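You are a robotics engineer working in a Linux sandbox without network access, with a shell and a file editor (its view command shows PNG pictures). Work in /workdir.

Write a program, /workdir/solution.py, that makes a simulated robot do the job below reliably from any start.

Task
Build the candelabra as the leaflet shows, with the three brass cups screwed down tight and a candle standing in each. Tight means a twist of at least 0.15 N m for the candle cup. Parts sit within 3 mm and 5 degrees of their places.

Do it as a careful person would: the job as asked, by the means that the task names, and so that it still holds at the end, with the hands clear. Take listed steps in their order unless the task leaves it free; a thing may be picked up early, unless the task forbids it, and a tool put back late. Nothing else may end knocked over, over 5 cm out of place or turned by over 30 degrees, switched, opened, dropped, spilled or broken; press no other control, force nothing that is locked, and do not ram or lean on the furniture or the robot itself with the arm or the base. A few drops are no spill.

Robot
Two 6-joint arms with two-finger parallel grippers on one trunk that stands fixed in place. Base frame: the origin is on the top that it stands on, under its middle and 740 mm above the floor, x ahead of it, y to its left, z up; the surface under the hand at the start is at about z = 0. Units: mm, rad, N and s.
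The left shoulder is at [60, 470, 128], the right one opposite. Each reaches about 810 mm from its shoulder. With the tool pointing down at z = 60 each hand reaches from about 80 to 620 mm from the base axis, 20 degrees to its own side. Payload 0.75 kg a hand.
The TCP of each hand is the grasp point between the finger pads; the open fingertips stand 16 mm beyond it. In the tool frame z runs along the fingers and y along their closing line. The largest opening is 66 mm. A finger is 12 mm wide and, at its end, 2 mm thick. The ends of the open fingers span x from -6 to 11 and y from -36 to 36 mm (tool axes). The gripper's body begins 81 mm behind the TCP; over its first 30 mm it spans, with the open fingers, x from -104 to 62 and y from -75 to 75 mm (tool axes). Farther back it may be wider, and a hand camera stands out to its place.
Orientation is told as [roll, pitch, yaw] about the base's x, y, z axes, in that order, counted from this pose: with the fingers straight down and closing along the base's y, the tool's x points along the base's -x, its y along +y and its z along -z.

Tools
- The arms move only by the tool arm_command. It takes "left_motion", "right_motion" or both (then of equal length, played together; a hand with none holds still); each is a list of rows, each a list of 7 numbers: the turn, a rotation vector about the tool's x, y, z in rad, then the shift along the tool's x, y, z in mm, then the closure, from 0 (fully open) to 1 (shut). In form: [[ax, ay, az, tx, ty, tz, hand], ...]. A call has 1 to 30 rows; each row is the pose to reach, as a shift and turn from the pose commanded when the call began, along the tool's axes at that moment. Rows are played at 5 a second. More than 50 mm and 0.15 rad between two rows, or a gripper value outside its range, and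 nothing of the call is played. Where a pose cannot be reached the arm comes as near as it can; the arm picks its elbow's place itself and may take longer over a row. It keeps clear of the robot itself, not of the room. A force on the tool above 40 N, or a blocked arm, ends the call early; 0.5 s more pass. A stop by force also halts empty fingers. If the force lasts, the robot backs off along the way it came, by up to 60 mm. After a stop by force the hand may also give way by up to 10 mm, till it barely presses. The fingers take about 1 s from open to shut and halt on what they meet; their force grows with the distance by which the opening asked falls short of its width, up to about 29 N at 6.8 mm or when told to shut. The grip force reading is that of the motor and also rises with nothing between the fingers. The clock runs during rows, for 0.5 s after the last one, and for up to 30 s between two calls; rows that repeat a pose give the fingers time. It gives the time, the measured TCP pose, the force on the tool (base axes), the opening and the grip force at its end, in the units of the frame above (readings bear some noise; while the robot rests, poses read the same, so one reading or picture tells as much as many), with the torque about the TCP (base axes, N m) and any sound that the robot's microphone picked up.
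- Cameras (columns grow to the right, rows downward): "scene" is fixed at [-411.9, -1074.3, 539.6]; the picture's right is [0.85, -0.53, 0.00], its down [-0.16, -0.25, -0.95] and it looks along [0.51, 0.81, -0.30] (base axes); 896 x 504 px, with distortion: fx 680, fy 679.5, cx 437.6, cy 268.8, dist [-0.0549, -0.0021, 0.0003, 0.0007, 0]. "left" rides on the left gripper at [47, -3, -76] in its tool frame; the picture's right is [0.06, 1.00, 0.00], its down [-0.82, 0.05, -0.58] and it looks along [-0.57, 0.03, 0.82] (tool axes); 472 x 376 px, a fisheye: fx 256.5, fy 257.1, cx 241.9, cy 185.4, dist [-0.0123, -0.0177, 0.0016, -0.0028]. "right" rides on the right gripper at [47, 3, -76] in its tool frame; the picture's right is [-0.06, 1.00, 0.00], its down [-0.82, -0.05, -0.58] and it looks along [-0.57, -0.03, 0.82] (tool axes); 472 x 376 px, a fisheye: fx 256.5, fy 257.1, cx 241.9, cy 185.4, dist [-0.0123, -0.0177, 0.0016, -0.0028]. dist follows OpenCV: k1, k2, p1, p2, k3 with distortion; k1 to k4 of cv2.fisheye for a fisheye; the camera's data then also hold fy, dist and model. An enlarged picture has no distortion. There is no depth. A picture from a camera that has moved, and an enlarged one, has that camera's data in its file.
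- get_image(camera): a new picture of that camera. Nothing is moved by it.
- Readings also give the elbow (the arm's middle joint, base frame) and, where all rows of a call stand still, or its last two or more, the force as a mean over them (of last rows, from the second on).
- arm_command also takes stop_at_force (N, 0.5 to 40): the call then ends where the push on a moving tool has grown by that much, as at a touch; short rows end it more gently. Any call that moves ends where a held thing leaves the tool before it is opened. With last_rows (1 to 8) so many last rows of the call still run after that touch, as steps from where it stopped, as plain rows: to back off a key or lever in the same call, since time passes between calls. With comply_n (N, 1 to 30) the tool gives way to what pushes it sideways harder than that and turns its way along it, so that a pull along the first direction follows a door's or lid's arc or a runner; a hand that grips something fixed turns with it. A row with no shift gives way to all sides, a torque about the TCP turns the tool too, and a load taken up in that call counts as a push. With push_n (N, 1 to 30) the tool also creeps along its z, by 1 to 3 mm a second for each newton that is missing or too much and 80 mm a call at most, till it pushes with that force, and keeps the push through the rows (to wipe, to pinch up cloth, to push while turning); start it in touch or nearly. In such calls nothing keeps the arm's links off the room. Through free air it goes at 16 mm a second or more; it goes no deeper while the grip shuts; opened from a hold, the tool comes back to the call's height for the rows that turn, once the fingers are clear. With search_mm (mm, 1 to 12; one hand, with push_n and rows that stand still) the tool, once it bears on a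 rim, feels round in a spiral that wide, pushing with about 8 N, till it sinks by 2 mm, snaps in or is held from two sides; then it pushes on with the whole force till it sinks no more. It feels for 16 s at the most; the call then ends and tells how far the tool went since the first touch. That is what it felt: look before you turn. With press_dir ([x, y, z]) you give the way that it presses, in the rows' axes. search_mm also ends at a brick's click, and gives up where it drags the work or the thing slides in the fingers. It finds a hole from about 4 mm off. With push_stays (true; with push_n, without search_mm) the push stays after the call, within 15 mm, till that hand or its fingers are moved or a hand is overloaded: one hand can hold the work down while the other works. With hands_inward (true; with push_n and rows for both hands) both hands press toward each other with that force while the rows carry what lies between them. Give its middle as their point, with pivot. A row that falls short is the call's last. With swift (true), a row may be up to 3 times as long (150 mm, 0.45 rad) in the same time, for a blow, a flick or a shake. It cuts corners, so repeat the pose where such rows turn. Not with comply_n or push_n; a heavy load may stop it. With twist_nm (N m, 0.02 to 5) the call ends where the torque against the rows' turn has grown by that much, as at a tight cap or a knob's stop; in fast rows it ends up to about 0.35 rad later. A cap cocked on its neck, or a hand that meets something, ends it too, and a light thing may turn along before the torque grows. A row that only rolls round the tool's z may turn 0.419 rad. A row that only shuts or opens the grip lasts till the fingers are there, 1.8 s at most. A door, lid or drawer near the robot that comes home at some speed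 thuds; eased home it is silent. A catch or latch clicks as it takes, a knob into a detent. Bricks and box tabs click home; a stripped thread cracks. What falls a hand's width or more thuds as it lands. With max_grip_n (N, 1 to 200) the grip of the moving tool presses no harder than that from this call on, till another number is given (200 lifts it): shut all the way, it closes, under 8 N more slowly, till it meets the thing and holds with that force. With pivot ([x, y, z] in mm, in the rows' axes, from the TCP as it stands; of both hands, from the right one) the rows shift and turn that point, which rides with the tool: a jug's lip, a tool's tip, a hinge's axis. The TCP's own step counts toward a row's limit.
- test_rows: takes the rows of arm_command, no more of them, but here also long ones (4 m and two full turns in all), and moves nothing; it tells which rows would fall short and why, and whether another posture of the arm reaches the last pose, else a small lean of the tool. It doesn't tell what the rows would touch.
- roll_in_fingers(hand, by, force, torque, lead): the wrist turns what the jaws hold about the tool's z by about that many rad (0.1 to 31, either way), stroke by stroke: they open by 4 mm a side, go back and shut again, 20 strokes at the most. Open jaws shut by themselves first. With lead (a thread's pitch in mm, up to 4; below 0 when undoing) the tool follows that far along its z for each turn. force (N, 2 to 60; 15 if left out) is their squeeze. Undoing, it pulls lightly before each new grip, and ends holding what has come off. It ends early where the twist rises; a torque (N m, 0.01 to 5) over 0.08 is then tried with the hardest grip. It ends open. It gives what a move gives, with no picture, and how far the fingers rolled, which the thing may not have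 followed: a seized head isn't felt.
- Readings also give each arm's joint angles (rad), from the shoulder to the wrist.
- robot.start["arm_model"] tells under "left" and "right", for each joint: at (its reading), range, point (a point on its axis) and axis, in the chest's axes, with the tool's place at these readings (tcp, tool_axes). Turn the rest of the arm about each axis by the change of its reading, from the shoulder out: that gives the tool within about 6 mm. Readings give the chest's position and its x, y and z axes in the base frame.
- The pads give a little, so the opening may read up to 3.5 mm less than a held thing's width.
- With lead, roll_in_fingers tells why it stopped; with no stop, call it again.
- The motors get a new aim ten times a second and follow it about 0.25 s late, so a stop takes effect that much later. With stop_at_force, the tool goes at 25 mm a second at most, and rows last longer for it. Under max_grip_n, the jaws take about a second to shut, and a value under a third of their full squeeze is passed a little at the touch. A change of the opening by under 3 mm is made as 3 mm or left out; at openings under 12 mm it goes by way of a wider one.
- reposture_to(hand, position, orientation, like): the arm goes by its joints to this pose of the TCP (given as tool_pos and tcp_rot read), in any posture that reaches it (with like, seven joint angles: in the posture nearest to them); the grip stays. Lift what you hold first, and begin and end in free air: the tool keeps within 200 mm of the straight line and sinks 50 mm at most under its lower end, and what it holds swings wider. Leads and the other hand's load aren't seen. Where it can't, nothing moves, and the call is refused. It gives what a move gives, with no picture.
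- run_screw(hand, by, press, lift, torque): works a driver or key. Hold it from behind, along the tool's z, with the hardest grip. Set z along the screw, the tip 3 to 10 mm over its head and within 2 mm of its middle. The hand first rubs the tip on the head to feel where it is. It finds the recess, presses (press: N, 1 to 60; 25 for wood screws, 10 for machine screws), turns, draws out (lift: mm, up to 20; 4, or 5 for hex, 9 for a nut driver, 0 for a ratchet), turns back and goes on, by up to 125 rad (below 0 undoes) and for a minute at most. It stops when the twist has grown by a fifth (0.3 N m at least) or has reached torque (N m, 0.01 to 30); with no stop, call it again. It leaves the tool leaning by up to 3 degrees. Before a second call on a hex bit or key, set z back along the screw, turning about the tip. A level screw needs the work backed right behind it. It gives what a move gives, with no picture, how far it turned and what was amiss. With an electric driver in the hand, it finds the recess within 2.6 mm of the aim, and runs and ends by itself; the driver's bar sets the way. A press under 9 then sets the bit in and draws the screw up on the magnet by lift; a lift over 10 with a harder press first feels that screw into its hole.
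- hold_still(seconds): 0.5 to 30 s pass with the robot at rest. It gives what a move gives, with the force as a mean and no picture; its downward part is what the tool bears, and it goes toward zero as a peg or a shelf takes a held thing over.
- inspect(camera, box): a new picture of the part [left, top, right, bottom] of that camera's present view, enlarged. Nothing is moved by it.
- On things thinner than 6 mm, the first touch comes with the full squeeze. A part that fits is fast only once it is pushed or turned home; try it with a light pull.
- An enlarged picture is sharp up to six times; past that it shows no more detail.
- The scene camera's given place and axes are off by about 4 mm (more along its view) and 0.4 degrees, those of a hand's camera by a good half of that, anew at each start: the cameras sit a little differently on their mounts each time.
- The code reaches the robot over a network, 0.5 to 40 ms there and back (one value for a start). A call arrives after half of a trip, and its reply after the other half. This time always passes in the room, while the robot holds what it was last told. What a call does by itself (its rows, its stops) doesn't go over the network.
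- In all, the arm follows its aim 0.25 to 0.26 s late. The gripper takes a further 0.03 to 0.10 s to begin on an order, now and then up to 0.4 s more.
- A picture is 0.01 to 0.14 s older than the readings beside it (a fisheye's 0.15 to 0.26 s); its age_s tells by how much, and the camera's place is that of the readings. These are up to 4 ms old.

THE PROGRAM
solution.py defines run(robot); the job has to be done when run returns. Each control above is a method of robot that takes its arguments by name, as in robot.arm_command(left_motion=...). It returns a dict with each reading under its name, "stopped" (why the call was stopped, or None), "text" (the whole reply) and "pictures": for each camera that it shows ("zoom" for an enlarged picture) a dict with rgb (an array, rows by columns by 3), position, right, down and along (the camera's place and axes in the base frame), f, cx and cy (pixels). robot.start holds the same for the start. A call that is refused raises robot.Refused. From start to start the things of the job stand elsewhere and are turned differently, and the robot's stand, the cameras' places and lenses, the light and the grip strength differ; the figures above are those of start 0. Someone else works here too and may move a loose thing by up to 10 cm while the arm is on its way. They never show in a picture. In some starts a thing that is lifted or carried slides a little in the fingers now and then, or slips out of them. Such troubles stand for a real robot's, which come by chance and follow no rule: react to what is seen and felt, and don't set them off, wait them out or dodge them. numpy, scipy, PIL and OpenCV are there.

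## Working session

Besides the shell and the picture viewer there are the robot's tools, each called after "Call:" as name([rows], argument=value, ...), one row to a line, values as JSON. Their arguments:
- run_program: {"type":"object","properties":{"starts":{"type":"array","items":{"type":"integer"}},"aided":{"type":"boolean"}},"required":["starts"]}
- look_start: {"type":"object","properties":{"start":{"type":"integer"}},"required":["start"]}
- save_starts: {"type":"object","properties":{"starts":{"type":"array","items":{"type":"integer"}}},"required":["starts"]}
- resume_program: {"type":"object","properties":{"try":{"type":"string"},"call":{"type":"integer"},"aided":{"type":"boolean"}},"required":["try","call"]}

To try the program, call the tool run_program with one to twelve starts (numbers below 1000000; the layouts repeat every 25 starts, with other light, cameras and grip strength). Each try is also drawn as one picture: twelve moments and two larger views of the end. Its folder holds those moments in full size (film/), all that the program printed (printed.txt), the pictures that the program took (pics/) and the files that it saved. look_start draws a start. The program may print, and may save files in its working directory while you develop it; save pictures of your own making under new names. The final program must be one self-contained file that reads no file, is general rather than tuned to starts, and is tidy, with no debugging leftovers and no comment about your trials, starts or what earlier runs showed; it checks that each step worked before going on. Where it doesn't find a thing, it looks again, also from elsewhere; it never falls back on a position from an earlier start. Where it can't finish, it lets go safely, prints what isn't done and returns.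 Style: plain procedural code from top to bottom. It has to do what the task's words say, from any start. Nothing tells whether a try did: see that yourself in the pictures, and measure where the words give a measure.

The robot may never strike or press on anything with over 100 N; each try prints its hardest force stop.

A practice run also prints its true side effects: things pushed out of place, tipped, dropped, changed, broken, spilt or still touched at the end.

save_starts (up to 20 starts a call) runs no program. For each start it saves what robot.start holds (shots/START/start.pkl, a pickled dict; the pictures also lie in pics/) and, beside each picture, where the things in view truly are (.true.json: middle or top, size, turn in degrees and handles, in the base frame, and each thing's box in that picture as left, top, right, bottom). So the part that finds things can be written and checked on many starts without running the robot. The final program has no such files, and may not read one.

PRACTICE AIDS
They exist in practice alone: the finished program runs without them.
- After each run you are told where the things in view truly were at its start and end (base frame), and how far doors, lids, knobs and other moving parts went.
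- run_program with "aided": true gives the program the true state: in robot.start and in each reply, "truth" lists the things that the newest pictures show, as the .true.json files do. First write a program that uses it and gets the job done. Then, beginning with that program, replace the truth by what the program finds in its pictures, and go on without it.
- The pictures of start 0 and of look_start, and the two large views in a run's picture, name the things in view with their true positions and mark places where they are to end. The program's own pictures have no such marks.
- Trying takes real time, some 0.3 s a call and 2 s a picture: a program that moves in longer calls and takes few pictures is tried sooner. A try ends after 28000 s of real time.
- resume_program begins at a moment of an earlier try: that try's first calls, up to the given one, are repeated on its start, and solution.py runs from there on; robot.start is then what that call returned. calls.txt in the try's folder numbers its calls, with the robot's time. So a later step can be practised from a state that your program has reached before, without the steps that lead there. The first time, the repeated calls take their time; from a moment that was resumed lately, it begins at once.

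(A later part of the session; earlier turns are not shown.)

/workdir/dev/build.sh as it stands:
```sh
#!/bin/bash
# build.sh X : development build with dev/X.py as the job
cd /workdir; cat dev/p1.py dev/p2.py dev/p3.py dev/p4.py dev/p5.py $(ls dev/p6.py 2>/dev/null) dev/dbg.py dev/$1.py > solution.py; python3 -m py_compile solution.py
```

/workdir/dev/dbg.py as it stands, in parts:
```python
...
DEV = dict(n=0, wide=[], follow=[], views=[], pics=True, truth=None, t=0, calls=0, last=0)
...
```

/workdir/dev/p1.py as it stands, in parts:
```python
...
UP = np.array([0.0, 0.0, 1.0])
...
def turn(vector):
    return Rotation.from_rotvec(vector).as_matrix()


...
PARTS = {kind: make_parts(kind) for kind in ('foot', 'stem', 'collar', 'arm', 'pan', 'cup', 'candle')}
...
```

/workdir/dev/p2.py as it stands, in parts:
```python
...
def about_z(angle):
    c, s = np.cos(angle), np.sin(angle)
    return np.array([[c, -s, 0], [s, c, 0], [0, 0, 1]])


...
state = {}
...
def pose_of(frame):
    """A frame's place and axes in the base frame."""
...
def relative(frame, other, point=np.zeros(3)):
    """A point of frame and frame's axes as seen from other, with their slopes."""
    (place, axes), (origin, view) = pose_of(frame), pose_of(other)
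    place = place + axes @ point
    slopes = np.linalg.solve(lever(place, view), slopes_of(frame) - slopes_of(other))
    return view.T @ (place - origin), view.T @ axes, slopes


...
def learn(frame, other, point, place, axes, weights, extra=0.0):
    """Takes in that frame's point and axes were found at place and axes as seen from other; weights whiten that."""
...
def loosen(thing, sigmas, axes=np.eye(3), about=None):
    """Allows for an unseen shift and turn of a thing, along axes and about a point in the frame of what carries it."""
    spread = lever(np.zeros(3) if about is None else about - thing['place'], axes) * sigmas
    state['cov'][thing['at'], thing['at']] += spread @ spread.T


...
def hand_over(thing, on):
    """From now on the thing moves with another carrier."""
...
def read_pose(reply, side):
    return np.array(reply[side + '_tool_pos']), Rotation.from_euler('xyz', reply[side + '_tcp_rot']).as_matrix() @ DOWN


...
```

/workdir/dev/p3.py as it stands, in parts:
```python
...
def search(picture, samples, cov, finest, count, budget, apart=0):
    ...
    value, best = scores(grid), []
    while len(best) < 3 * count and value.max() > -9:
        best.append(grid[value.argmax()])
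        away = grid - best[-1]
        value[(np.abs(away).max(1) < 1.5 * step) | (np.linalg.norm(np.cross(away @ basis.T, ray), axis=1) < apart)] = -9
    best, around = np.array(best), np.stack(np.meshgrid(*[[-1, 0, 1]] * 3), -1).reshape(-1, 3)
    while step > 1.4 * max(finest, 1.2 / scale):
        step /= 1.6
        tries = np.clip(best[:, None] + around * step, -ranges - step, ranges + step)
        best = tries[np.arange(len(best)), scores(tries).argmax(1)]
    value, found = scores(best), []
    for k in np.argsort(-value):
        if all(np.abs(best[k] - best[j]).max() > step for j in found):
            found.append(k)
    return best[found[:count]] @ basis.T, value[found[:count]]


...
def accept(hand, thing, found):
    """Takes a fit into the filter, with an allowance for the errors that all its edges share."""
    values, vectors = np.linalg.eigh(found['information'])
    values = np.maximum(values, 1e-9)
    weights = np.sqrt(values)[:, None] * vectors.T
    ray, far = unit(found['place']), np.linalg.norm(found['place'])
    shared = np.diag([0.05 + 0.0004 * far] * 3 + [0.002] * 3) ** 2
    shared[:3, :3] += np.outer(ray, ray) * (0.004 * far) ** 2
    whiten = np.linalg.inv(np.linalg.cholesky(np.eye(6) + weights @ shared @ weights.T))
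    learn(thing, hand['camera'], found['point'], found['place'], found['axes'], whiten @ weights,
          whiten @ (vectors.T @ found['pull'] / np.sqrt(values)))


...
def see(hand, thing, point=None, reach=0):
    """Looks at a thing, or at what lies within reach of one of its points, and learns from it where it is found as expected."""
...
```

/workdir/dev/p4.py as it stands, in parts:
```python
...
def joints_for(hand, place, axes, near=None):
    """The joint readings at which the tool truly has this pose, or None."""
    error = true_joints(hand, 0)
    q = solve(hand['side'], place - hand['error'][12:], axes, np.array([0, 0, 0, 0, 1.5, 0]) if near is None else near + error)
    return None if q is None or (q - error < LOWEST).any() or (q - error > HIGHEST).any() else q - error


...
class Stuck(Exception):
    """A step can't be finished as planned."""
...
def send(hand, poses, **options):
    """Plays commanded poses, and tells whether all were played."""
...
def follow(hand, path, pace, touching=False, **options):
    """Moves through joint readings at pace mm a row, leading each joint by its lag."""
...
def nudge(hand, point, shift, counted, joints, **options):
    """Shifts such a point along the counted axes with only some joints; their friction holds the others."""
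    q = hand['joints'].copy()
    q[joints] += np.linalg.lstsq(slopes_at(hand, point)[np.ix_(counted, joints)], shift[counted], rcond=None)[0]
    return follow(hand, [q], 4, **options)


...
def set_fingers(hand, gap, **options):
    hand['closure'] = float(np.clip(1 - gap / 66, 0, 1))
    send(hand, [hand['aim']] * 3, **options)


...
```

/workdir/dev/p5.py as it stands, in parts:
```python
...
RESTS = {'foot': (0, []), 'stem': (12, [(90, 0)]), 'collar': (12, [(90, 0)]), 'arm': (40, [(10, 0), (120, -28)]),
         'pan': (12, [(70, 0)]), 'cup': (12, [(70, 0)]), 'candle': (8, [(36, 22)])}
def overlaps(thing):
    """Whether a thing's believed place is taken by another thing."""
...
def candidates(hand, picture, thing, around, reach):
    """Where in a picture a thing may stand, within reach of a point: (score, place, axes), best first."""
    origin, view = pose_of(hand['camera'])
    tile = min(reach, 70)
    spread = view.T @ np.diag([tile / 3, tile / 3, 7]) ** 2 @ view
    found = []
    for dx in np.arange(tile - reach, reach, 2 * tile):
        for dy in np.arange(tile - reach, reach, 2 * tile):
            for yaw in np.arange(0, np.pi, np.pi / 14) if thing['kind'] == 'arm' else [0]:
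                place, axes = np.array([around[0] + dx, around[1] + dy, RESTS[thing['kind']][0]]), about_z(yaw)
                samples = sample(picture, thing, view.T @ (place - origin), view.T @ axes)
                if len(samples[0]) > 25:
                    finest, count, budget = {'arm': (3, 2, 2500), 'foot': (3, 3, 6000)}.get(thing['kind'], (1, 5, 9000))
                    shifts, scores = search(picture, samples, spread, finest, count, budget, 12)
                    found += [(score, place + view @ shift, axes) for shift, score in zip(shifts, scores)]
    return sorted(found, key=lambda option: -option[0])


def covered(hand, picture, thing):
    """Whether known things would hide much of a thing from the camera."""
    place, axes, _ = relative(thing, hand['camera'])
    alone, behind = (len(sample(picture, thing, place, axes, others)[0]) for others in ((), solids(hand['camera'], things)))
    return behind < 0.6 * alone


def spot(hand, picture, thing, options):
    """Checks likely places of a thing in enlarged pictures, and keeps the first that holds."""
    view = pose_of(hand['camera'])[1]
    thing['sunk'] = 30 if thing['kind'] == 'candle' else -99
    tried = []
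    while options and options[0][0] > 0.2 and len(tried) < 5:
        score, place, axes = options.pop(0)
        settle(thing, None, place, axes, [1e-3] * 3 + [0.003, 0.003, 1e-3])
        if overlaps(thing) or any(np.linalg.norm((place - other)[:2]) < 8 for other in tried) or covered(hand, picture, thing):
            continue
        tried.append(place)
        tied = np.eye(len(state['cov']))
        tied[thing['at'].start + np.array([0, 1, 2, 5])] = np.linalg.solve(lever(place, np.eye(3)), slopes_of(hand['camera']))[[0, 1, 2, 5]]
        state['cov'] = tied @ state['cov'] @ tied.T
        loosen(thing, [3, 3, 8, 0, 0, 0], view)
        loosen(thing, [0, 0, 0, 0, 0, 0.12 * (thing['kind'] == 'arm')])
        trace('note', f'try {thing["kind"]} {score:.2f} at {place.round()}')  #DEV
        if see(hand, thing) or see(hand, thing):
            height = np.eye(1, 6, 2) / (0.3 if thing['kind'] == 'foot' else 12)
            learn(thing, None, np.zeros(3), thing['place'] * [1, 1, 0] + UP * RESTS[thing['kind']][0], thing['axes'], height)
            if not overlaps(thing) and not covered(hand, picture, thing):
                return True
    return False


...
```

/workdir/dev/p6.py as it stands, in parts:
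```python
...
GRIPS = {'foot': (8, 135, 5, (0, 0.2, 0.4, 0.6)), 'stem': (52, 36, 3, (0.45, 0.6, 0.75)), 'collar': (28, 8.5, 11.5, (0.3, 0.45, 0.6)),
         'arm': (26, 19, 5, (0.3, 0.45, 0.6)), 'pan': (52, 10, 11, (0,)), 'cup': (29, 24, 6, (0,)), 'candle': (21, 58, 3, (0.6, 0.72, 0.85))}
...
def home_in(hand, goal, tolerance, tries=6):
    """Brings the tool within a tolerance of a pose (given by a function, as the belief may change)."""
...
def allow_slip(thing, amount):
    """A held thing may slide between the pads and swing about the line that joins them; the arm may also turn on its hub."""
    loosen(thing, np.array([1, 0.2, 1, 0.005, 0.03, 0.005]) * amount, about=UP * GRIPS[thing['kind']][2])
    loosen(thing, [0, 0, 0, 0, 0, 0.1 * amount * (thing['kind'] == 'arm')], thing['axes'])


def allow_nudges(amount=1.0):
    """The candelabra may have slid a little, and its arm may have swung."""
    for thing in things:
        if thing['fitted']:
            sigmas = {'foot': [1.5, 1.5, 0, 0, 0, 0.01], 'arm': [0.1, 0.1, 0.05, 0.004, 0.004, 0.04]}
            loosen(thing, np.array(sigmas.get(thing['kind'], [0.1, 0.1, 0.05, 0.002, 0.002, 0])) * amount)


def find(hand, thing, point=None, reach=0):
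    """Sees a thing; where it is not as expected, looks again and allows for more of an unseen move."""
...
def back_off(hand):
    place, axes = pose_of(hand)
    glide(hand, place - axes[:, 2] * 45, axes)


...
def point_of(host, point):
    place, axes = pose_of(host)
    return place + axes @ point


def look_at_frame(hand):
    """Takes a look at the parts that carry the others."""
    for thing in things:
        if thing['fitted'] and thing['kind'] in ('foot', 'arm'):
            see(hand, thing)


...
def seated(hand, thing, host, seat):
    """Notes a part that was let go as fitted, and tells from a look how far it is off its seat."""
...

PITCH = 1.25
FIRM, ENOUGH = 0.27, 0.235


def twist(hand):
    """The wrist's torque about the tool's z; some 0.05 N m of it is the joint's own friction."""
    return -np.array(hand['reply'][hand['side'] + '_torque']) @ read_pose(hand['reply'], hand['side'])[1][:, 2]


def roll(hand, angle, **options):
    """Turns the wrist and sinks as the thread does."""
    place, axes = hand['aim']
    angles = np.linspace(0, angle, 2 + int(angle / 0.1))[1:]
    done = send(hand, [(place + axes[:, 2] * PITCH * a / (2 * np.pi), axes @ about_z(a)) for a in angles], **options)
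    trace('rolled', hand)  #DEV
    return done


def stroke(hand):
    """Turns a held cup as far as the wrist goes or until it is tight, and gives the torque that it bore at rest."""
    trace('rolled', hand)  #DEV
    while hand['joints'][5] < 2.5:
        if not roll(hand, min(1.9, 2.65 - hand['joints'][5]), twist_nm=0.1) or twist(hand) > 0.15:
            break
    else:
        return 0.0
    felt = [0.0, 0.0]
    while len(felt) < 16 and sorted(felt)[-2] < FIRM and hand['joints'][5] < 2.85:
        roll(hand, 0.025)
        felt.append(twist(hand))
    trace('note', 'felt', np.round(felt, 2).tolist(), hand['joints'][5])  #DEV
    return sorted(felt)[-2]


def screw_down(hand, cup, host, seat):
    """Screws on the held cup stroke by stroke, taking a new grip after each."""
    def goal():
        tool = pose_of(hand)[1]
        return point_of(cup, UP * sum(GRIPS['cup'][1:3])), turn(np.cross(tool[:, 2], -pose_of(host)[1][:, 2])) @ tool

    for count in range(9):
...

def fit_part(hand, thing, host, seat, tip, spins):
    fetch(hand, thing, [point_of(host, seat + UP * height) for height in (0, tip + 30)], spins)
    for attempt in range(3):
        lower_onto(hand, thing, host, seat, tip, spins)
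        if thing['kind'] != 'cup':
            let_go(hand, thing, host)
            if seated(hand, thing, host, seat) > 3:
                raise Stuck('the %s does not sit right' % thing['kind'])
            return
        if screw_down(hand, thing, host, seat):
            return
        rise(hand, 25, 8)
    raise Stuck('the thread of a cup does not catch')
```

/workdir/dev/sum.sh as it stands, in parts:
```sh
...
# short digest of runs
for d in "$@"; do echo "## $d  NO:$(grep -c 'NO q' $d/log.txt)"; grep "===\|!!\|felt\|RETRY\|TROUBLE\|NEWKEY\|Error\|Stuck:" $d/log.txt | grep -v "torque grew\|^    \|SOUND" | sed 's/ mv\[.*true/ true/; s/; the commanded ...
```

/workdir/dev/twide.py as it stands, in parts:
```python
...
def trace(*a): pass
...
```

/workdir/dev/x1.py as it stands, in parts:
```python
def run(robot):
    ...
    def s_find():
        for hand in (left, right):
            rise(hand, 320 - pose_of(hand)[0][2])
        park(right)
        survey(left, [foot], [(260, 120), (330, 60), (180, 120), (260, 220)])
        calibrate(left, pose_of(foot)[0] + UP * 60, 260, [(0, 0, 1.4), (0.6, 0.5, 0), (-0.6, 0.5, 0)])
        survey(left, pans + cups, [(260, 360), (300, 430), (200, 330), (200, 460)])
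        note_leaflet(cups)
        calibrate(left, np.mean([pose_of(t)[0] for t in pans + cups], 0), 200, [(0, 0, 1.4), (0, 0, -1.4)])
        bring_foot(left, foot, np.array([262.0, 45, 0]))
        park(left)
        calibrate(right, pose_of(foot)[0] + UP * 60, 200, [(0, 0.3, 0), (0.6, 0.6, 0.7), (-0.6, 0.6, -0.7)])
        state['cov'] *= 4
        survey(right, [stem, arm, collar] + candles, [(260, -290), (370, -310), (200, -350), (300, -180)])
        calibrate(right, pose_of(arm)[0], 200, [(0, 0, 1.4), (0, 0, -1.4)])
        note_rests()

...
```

```bash
cd /workdir; grep -v SOUND runs/023_start7/log.txt | awk '/=== s_candles/{f=1} f' | grep -v "^    \|^  File\|home\|offset" | sed 's/; the commanded pose is now the measured one//; s/ mv\[.*\] d/ d/' | cut -c1-150 | head -44; grep -a "candle" runs/023_start7/log.txt | head -30 | sed 's/ mv\[.*\] d/ d/' | cut -c1-130
```

```text
=== s_candles: call 605 t 807.7
[807] grip candle cost 2.7 48.70141258611997
[815]  see#264 r candle ok q0.93 s2 sh1.0 d146 err[3.7 1.  0.1] true[415.0, -285.0, 78.0] tilt0 yaw180.0
[817]  see#265 r candle ok q0.92 s1 sh1.0 d116 err[3.1 0.7 0.6] true[415.0, -285.0, 78.0] tilt0 yaw180.0
[819]  see#266 r candle ok q0.81 s0 sh0.9 d94 err[3.1 0.6 0.7] true[415.0, -285.0, 78.0] tilt0 yaw180.0
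[821] gap 18.9 33.2
[821]  see#267 r candle ok q0.76 s0 sh0.7 d94 err[3.4 0.2 0.9] true[415.0, -285.0, 78.0] tilt0 yaw180.0
[821] hold [-0.5 -0.4 -0.7] [ 0.1  0.2 -0.2]
[824]  see#268 r candle ok q0.82 s0 sh0.8 d94 err[3.4 0.6 1.2] true[415.0, -286.0, 111.0] tilt0 yaw-180.0
[824] hold [-0.3 -0.4 -1.3] [ 0.1  0.6 -0.2]
[831]  see#269 r candle ok q0.77 s0 sh1.0 d94 err[0.  1.6 0.8] true[358.0, 76.0, 279.0] tilt0 yaw-45.0
[831]  see#270 r foot NO err[ 0.1 -1.1  0.1] true[271.0, 52.0, 83.0] tilt0 yaw-121.0
[831]  see#271 r arm NO err[ 0.6 -0.   0.1] true[271.0, 51.0, 125.0] tilt0 yaw-163.0
[831]  see#272 r cup ok q0.88 s5 sh0.9 d141 err[1.  0.8 0.7] true[357.0, 77.0, 160.0] tilt0 yaw-78.0
[836]  see#273 r cup ok q0.78 s1 sh0.9 d134 err[-0.9 -1.1  1.3] true[357.0, 77.0, 160.0] tilt0 yaw-78.0
[836]  see#274 r candle ok q0.77 s0 sh1.0 d94 err[ 0.6  2.1 -0.1] true[354.0, 71.0, 266.0] tilt2 yaw-45.0
[840]  see#275 r cup ok q0.81 s0 sh0.9 d123 err[-1.1 -1.3  1.3] true[357.0, 77.0, 160.0] tilt0 yaw-78.0
[840]  see#276 r candle ok q0.79 s0 sh1.0 d94 err[0.8 2.6 0.6] true[355.0, 74.0, 251.0] tilt1 yaw-45.0
[847]  see#277 r cup ok q0.83 s0 sh0.9 d120 err[-1.1 -1.3  1.3] true[357.0, 77.0, 160.0] tilt0 yaw-78.0
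[847]  see#278 r candle ok q0.83 s0 sh1.0 d94 err[0.8 2.5 0.7] true[356.0, 75.0, 246.0] tilt0 yaw-45.0
[847] RETRY
[849]  see#279 r cup ok q0.81 s1 sh0.9 d134 err[-1.  -1.4  1.3] true[357.0, 77.0, 160.0] tilt0 yaw-78.0
[849]  see#280 r candle ok q0.79 s0 sh1.0 d94 err[ 0.4  1.7 -0.1] true[354.0, 71.0, 266.0] tilt2 yaw-45.0
[852]  see#281 r cup ok q0.83 s0 sh0.9 d123 err[-1.1 -1.5  1.4] true[357.0, 77.0, 160.0] tilt0 yaw-78.0
[852]  see#282 r candle ok q0.78 s0 sh1.0 d94 err[1.2 2.5 0.2] true[355.0, 73.0, 251.0] tilt1 yaw-45.0
[859]  see#283 r cup ok q0.86 s0 sh1.0 d118 err[-1.1 -1.5  1.3] true[357.0, 77.0, 160.0] tilt0 yaw-78.0
[859]  see#284 r candle ok q0.83 s0 sh1.0 d94 err[0.8 2.3 0.6] true[356.0, 75.0, 244.0] tilt1 yaw-45.0
[866]  see#285 r foot NO err[-1.8 -2.4  0.1] true[271.0, 52.0, 83.0] tilt0 yaw-121.0
[866]  see#286 r arm ok q0.49 s0 sh0.8 d153 err[-1.4 -1.3  0.2] true[271.0, 51.0, 125.0] tilt0 yaw-163.0
[866]  see#287 r candle ok q0.89 s1 sh1.0 d136 err[-0.3 -0.8  1.3] true[357.0, 77.0, 227.0] tilt0 yaw-45.0
[866] placed candle [ 0.2  0.  -0.8] [ 0.9 -0.7]
[866] grip candle cost 2.4 34.37746770784939
[876]  see#288 r candle NO q0.09 s4 sh1.0 d135 err[ 30.4  -2.9 -38.1] true[417.0, -351.0, 79.0] tilt6 yaw178.0
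[876]  see#289 r candle NO q0.10 s2 sh1.0 d138 err[ 30.4  -2.9 -38.1] true[417.0, -351.0, 79.0] tilt6 yaw178.0
[876]  see#290 r candle NO q0.46 s5 sh0.7 d138 err[ 30.4  -2.9 -38.1] true[417.0, -351.0, 79.0] tilt6 yaw178.0
[876] TROUBLE the candle is not where it was expected
[883]  see#291 r candle NO q0.41 s1 sh0.9 d440 err[ 32.3 -16.4 -36.7] true[415.0, -405.0, 78.0] tilt0 yaw180.0
[883] try candle 0.80 at [ 408. -348.   36.]
[883]  see#292 r candle NO q0.18 s1 sh1.0 d355 err[-9.   2.7 26.6] true[417.0, -351.0, 79.0] tilt6 yaw178.0
[883]  see#293 r candle NO q0.19 s1 sh1.0 d353 err[-9.   2.7 26.6] true[417.0, -351.0, 79.0] tilt6 yaw178.0
[883] try candle 0.57 at [ 426. -352.  -20.]
[883]  see#294 r candle NO q0.16 s1 sh1.0 d414 err[  8.6  -1.2 -28.7] true[417.0, -351.0, 79.0] tilt6 yaw178.0
[883]  see#295 r candle NO q0.16 s2 sh1.0 d415 err[  8.6  -1.2 -28.7] true[417.0, -351.0, 79.0] tilt6 yaw178.0
[883] try candle 0.51 at [ 430. -361.   45.]
[97] try candle 0.76 at [ 378. -342.   42.]
[97]  see#35 r candle NO q0.41 s0 sh1.0 d439 err[-37.1   3.1  33.6] true[415.0, -345.0, 78.0] tilt0 yaw180.0
[97]  see#36 r candle NO q0.43 s0 sh1.0 d437 err[-37.1   3.1  33.6] true[415.0, -345.0, 78.0] tilt0 yaw180.0
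[97] try candle 0.67 at [ 364. -391.   51.]
[97]  see#37 r candle NO q0.38 s0 sh1.0 d428 err[-51.1  14.1  43.4] true[415.0, -405.0, 78.0] tilt0 yaw180.0
[97]  see#38 r candle NO q0.38 s0 sh1.0 d428 err[-51.1  14.1  43.4] true[415.0, -405.0, 78.0] tilt0 yaw180.0
[97] try candle 0.45 at [ 363. -341.   41.]
[97]  see#39 r candle NO q0.35 s3 sh1.0 d422 err[-52.3   4.4  32.6] true[415.0, -345.0, 78.0] tilt0 yaw180.0
[97]  see#40 r candle NO q0.30 s0 sh1.0 d424 err[-52.3   4.4  32.6] true[415.0, -345.0, 78.0] tilt0 yaw180.0
[97] try candle 0.38 at [ 386. -275.   52.]
[97]  see#41 r candle NO q0.29 s8 sh1.0 d433 err[-28.6  10.4  43.6] true[415.0, -285.0, 78.0] tilt0 yaw180.0
[97]  see#42 r candle NO q0.29 s8 sh1.0 d432 err[-28.6  10.4  43.6] true[415.0, -285.0, 78.0] tilt0 yaw180.0
[97] try candle 0.36 at [ 353. -292.   39.]
[97]  see#43 r candle NO q0.24 s0 sh1.0 d420 err[-62.   -6.6  31.3] true[415.0, -285.0, 78.0] tilt0 yaw180.0
[97]  see#44 r candle NO q0.25 s0 sh1.0 d421 err[-62.   -6.6  31.3] true[415.0, -285.0, 78.0] tilt0 yaw180.0
[97] try candle 0.29 at [ 222. -257.    8.]
[97]  see#45 r candle NO q0.20 s2 sh1.0 d384 err[-193.3   27.6    0.1] true[415.0, -285.0, 78.0] tilt0 yaw180.0
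[97]  see#46 r candle NO q0.21 s2 sh1.0 d384 err[-193.3   27.6    0.1] true[415.0, -285.0, 78.0] tilt0 yaw180.0
[97] try candle 0.27 at [ 380. -274.   41.]
[97]  see#47 r candle NO q0.43 s9 sh1.0 d438 err[-35.4  10.7  33.3] true[415.0, -285.0, 78.0] tilt0 yaw180.0
[97]  see#48 r candle NO q0.43 s9 sh1.0 d437 err[-35.4  10.7  33.3] true[415.0, -285.0, 78.0] tilt0 yaw180.0
[97] try candle 0.24 at [ 342. -292.   38.]
[97]  see#49 r candle NO q0.16 s1 sh1.0 d415 err[-72.7  -6.6  30.4] true[415.0, -285.0, 78.0] tilt0 yaw180.0
[97]  see#50 r candle NO q0.16 s1 sh1.0 d415 err[-72.7  -6.6  30.4] true[415.0, -285.0, 78.0] tilt0 yaw180.0
[97] try candle 0.23 at [ 348. -275.   49.]
[97]  see#51 r candle NO q0.08 s1 sh1.0 d409 err[-67.1   9.6  41. ] true[415.0, -285.0, 78.0] tilt0 yaw180.0
[97]  see#52 r candle NO q0.07 s1 sh1.0 d411 err[-67.1   9.6  41. ] true[415.0, -285.0, 78.0] tilt0 yaw180.0
[97] try candle 0.22 at [ 239. -239.   33.]
[97]  see#53 r candle NO q0.07 s4 sh1.0 d368 err[-176.3   45.7   24.6] true[415.0, -285.0, 78.0] tilt0 yaw180.0
[97]  see#54 r candle NO q0.08 s4 sh1.0 d366 err[-176.3   45.7   24.6] true[415.0, -285.0, 78.0] tilt0 yaw180.0
```

```bash
cd /workdir; python3 - <<'E'
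s=open('dev/p3.py').read()
s=s.replace("-ranges - step, ranges + step)","-1.3 * ranges, 1.3 * ranges)")
s=s.replace("""    shared = np.diag([0.05 + 0.0004 * far] * 3 + [0.002] * 3) ** 2
    shared[:3, :3] += np.outer(ray, ray) * (0.004 * far) ** 2
""","""    bias, radius = 0.05 + 0.0004 * far, PARTS[thing['kind']][0][0]['rows'][:, 0].max()
    shared = np.diag([bias] * 3 + [0.002] * 3) ** 2
    shared[:3, :3] += np.outer(ray, ray) * (far * max(0.004, bias / radius)) ** 2
""")
open('dev/p3.py','w').write(s)
s=open('dev/p5.py').read()
s=s.replace("np.diag([tile / 3, tile / 3, 7])","np.diag([tile / 3, tile / 3, 4])")
s=s.replace("""        trace('note', f'try {thing["kind"]} {score:.2f} at {place.round()}')  #DEV
        if see(hand, thing) or see(hand, thing):
            height = np.eye(1, 6, 2) / (0.3 if thing['kind'] == 'foot' else 12)
            learn(thing, None, np.zeros(3), thing['place'] * [1, 1, 0] + UP * RESTS[thing['kind']][0], thing['axes'], height)
            if not overlaps(thing) and not covered(hand, picture, thing):
                return True
""","""        trace('note', f'try {thing["kind"]} {score:.2f} at {place.round()}')  #DEV
        if see(hand, thing) or see(hand, thing):
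            rest, height = RESTS[thing['kind']][0], np.eye(1, 6, 2) / (0.3 if thing['kind'] == 'foot' else 4)
            if abs(thing['place'][2] - rest) < 9 + 3 * np.sqrt(state['cov'][thing['at'], thing['at']][2, 2]) and not overlaps(thing) and not covered(hand, picture, thing):
                learn(thing, None, np.zeros(3), thing['place'] * [1, 1, 0] + UP * rest, thing['axes'], height)
                return True
""")
open('dev/p5.py','w').write(s)
s=open('dev/p6.py').read()
a=s.index("PITCH = 1.25"); b=s.index("def fit_part")
s=s[:a]+'''PITCH = 1.25
FIRM, ENOUGH, LEAST = 0.27, 0.235, 0.205


def twist(hand, count):
    """The wrist's torque about the tool's z as a mean of some readings; about 0.04 N m of it is the joint's own friction."""
    felt = []
    while len(felt) < count:
        if felt:
            send(hand, [hand['aim']])
        felt.append(-np.array(hand['reply'][hand['side'] + '_torque']) @ read_pose(hand['reply'], hand['side'])[1][:, 2])
    return np.mean(felt)


def roll(hand, angle, **options):
    """Turns the wrist and sinks as the thread does."""
    place, axes = hand['aim']
    angles = np.linspace(0, angle, 2 + int(angle / 0.125))[1:]
    done = send(hand, [(place + axes[:, 2] * PITCH * a / (2 * np.pi), axes @ about_z(a)) for a in angles], **options)
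    trace('rolled', hand)  #DEV
    return done


def run_down(hand, far_to_go):
    """Turns a held cup as far as the wrist goes, and tells whether it came to bear before that."""
    while hand['joints'][5] < 2.4:
        if not (roll(hand, min(2.4, 2.55 - hand['joints'][5]), twist_nm=0.12) if far_to_go else roll(hand, 0.12)):
            return True
        if twist(hand, 1) > 0.09 and twist(hand, 3) > 0.105:
            return True
    return False


def tighten(hand):
    """Turns a held cup in small steps until it is tight or the pads slip, and gives the torque that it bore."""
    start, gap, best = pose_of(hand)[0], hand['gap'], 0.0
    for _ in range(12):
        roll(hand, 0.035)
        best = max(best, twist(hand, 3 if twist(hand, 1) > 0.17 else 1))
        if best > FIRM or np.linalg.norm(pose_of(hand)[0] - start) > 3 or hand['gap'] < gap - 1.2:
            break
    trace('note', f'felt {best:.3f} in {_ + 1} steps, drift {np.linalg.norm(pose_of(hand)[0] - start):.1f}, gap {gap} {hand["gap"]}')  #DEV
    return best


def screw_down(hand, cup, host, seat):
    """Screws on the held cup stroke by stroke, pressing lightly so that the thread does not lift the candelabra."""
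    def goal():
        tool = pose_of(hand)[1]
        return point_of(cup, UP * sum(GRIPS['cup'][1:3])), turn(np.cross(tool[:, 2], -pose_of(host)[1][:, 2])) @ tool

    height, torques = 5.0, [0.0]
    for count in range(11):
        torques.append(tighten(hand) if torques[-1] > 0.16 or run_down(hand, height > 2.3) else 0.0)
        follow(hand, [hand['joints']], 8, touching=True)
        if count == 0:
            allow_slip(cup, 1)
            allow_nudges()
            look_at_frame(hand)
            find(hand, cup)
            trace('note', 'caught', relative(cup, host)[0] - seat)  #DEV
            if (relative(cup, host)[0] - seat)[2] > 5.3:
                return False
        hand_over(cup, host)
        set_fingers(hand, 42)
        tight = max(torques) >= (ENOUGH if sum(torque > 0.16 for torque in torques) < 4 else LEAST)
        if not tight:
            q = joints_for(hand, *goal(), hand['joints'])
            follow(hand, [np.r_[q[:5], -2.5]], 45)
        height = seated(hand, cup, host, seat)
        if tight and height < 1.8:
            back_off(hand)
            return True
        home_in(hand, goal, 0.8)
        set_fingers(hand, 0)
        hand_over(cup, hand)
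        loosen(cup, [0.5, 1, 0.5, 0.005, 0.005, 0])
        nudge(hand, pose_of(hand)[0], -2.5 * UP, [2], [1], touching=True)
        trace('rolled', hand)  #DEV
    raise Stuck('a cup does not get tight')


'''+s[b:]
open('dev/p6.py','w').write(s)
s=open('dev/x1.py').read()
s=s.replace("[(260, 360), (300, 430), (200, 330), (200, 460)]","[(265, 375), (300, 430), (200, 330), (200, 460)]").replace("[(260, -290), (370, -310),","[(305, -295), (370, -310),")
open('dev/x1.py','w').write(s)
E
bash dev/build.sh x1; cat dev/twide.py; python3 dev/twide.py runs/023_start1 runs/023_start7 runs/023_start4 2>&1 | tail -20 | cut -c1-200
```

```text
import sys, pickle, glob, time
src=''.join(open(f'/workdir/dev/p{i}.py').read() for i in range(1,7))
exec(src)
def trace(*a): pass
NAMES = {'candelabra foot': ('foot', 83), 'china stem': ('stem', 37.5), 'brass collar': ('collar', 7), 'brass arm': ('arm', 2), 'drip pan': ('pan', 6.5), 'candle cup': ('cup', 18), 'dinner candle': ('candle', 70)}
state.update(cov=np.zeros((0,0)),entries=[])
bad=n=0; t0=time.time()
for f in sys.argv[1:]:
    for k,w in enumerate(pickle.load(open(f+'/dev.pkl','rb')).get('wide',[])):
        if not w['truth']: continue
        pic=dict(w['pic']); pic['rgb']=cv2.imdecode(pic['png'],1)
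        hand=dict(tint=w['tint'],camera=dict(on=None,place=w['camera'][0],axes=w['camera'][1]))
        prepare(hand,pic)
        st=np.array(w['station']); out=[]
        kinds={}
        for t in w['truth']:
            if t['name'] in NAMES and np.abs(np.array(t['centre'][:2])-st).max()<135:
                kind,h=NAMES[t['name']]
                if (kind=='foot')!=(np.hypot(*(st-[260,120]))<130 and k==0) and kind=='foot': continue
                if t['centre'][2]-h>45: continue
                kinds.setdefault(kind,[]).append(np.array(t['centre'])-UP*h)
        for kind,ps in kinds.items():
            c=candidates(hand,pic,dict(kind=kind,sunk=30 if kind=='candle' else -99),st,140)
            o=w['camera'][0]
            def off(p,q): return np.linalg.norm(np.cross(unit(q-o),p-o))
            tol=45 if kind=='foot' else 22 if k<2 else 14
            for p in ps:
                m=[(i,s) for i,(s,pl,ax) in enumerate(c) if off(pl,p)<tol]
                n+=1; bad+=not m or m[0][0]>len(ps)+2
                out.append(f"{kind}:{m[0][0]}/{m[0][1]:.2f}" if m else f"{kind}:MISS")
        print(f.split('/')[-1],k,pic['rgb'].shape[:2],round(pic['f']),' '.join(out))
print(bad,'of',n,round(time.time()-t0),'s')
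023_start1 0 (472, 472) 365 foot:0/1.00
023_start1 1 (472, 472) 374 pan:2/1.16 pan:0/1.25 pan:1/1.21 cup:2/1.03 cup:1/1.07 cup:0/1.10
023_start1 2 (472, 472) 371 stem:0/1.20 collar:0/1.08 arm:0/0.72
023_start1 3 (472, 472) 378 stem:0/1.24 collar:0/1.20 arm:0/0.86 candle:0/1.16 candle:2/1.09 candle:1/1.13
023_start7 0 (472, 472) 367 foot:0/0.86
023_start7 1 (472, 472) 376 pan:0/1.29 pan:3/1.24 pan:2/1.25 cup:2/1.02 cup:1/1.06 cup:0/1.10
023_start7 2 (472, 472) 373 stem:0/1.21 collar:0/1.09 arm:0/0.75
023_start7 3 (472, 472) 377 stem:0/1.20 collar:0/1.11 arm:0/0.83 candle:2/1.09 candle:1/1.09 candle:0/1.12
023_start7 4 (472, 472) 366 candle:2/0.73 candle:0/0.98
023_start7 5 (472, 472) 366 candle:1/1.00 candle:0/1.13
023_start7 6 (472, 472) 374 candle:3/0.72 candle:0/1.12
023_start7 7 (472, 472) 370 candle:MISS
023_start7 8 (472, 472) 377 candle:1/0.93 candle:0/1.11
023_start7 9 (472, 472) 365 candle:2/0.73 candle:0/0.97
023_start4 0 (472, 472) 365 foot:0/0.93
023_start4 1 (472, 472) 375 pan:2/1.19 pan:0/1.21 pan:1/1.20 cup:3/0.77 cup:1/1.05 cup:0/1.08
023_start4 2 (472, 472) 370 stem:0/1.23 collar:0/1.09 arm:0/0.82 candle:1/1.08 candle:2/0.91 candle:0/1.09
1 of 56 15 s
```

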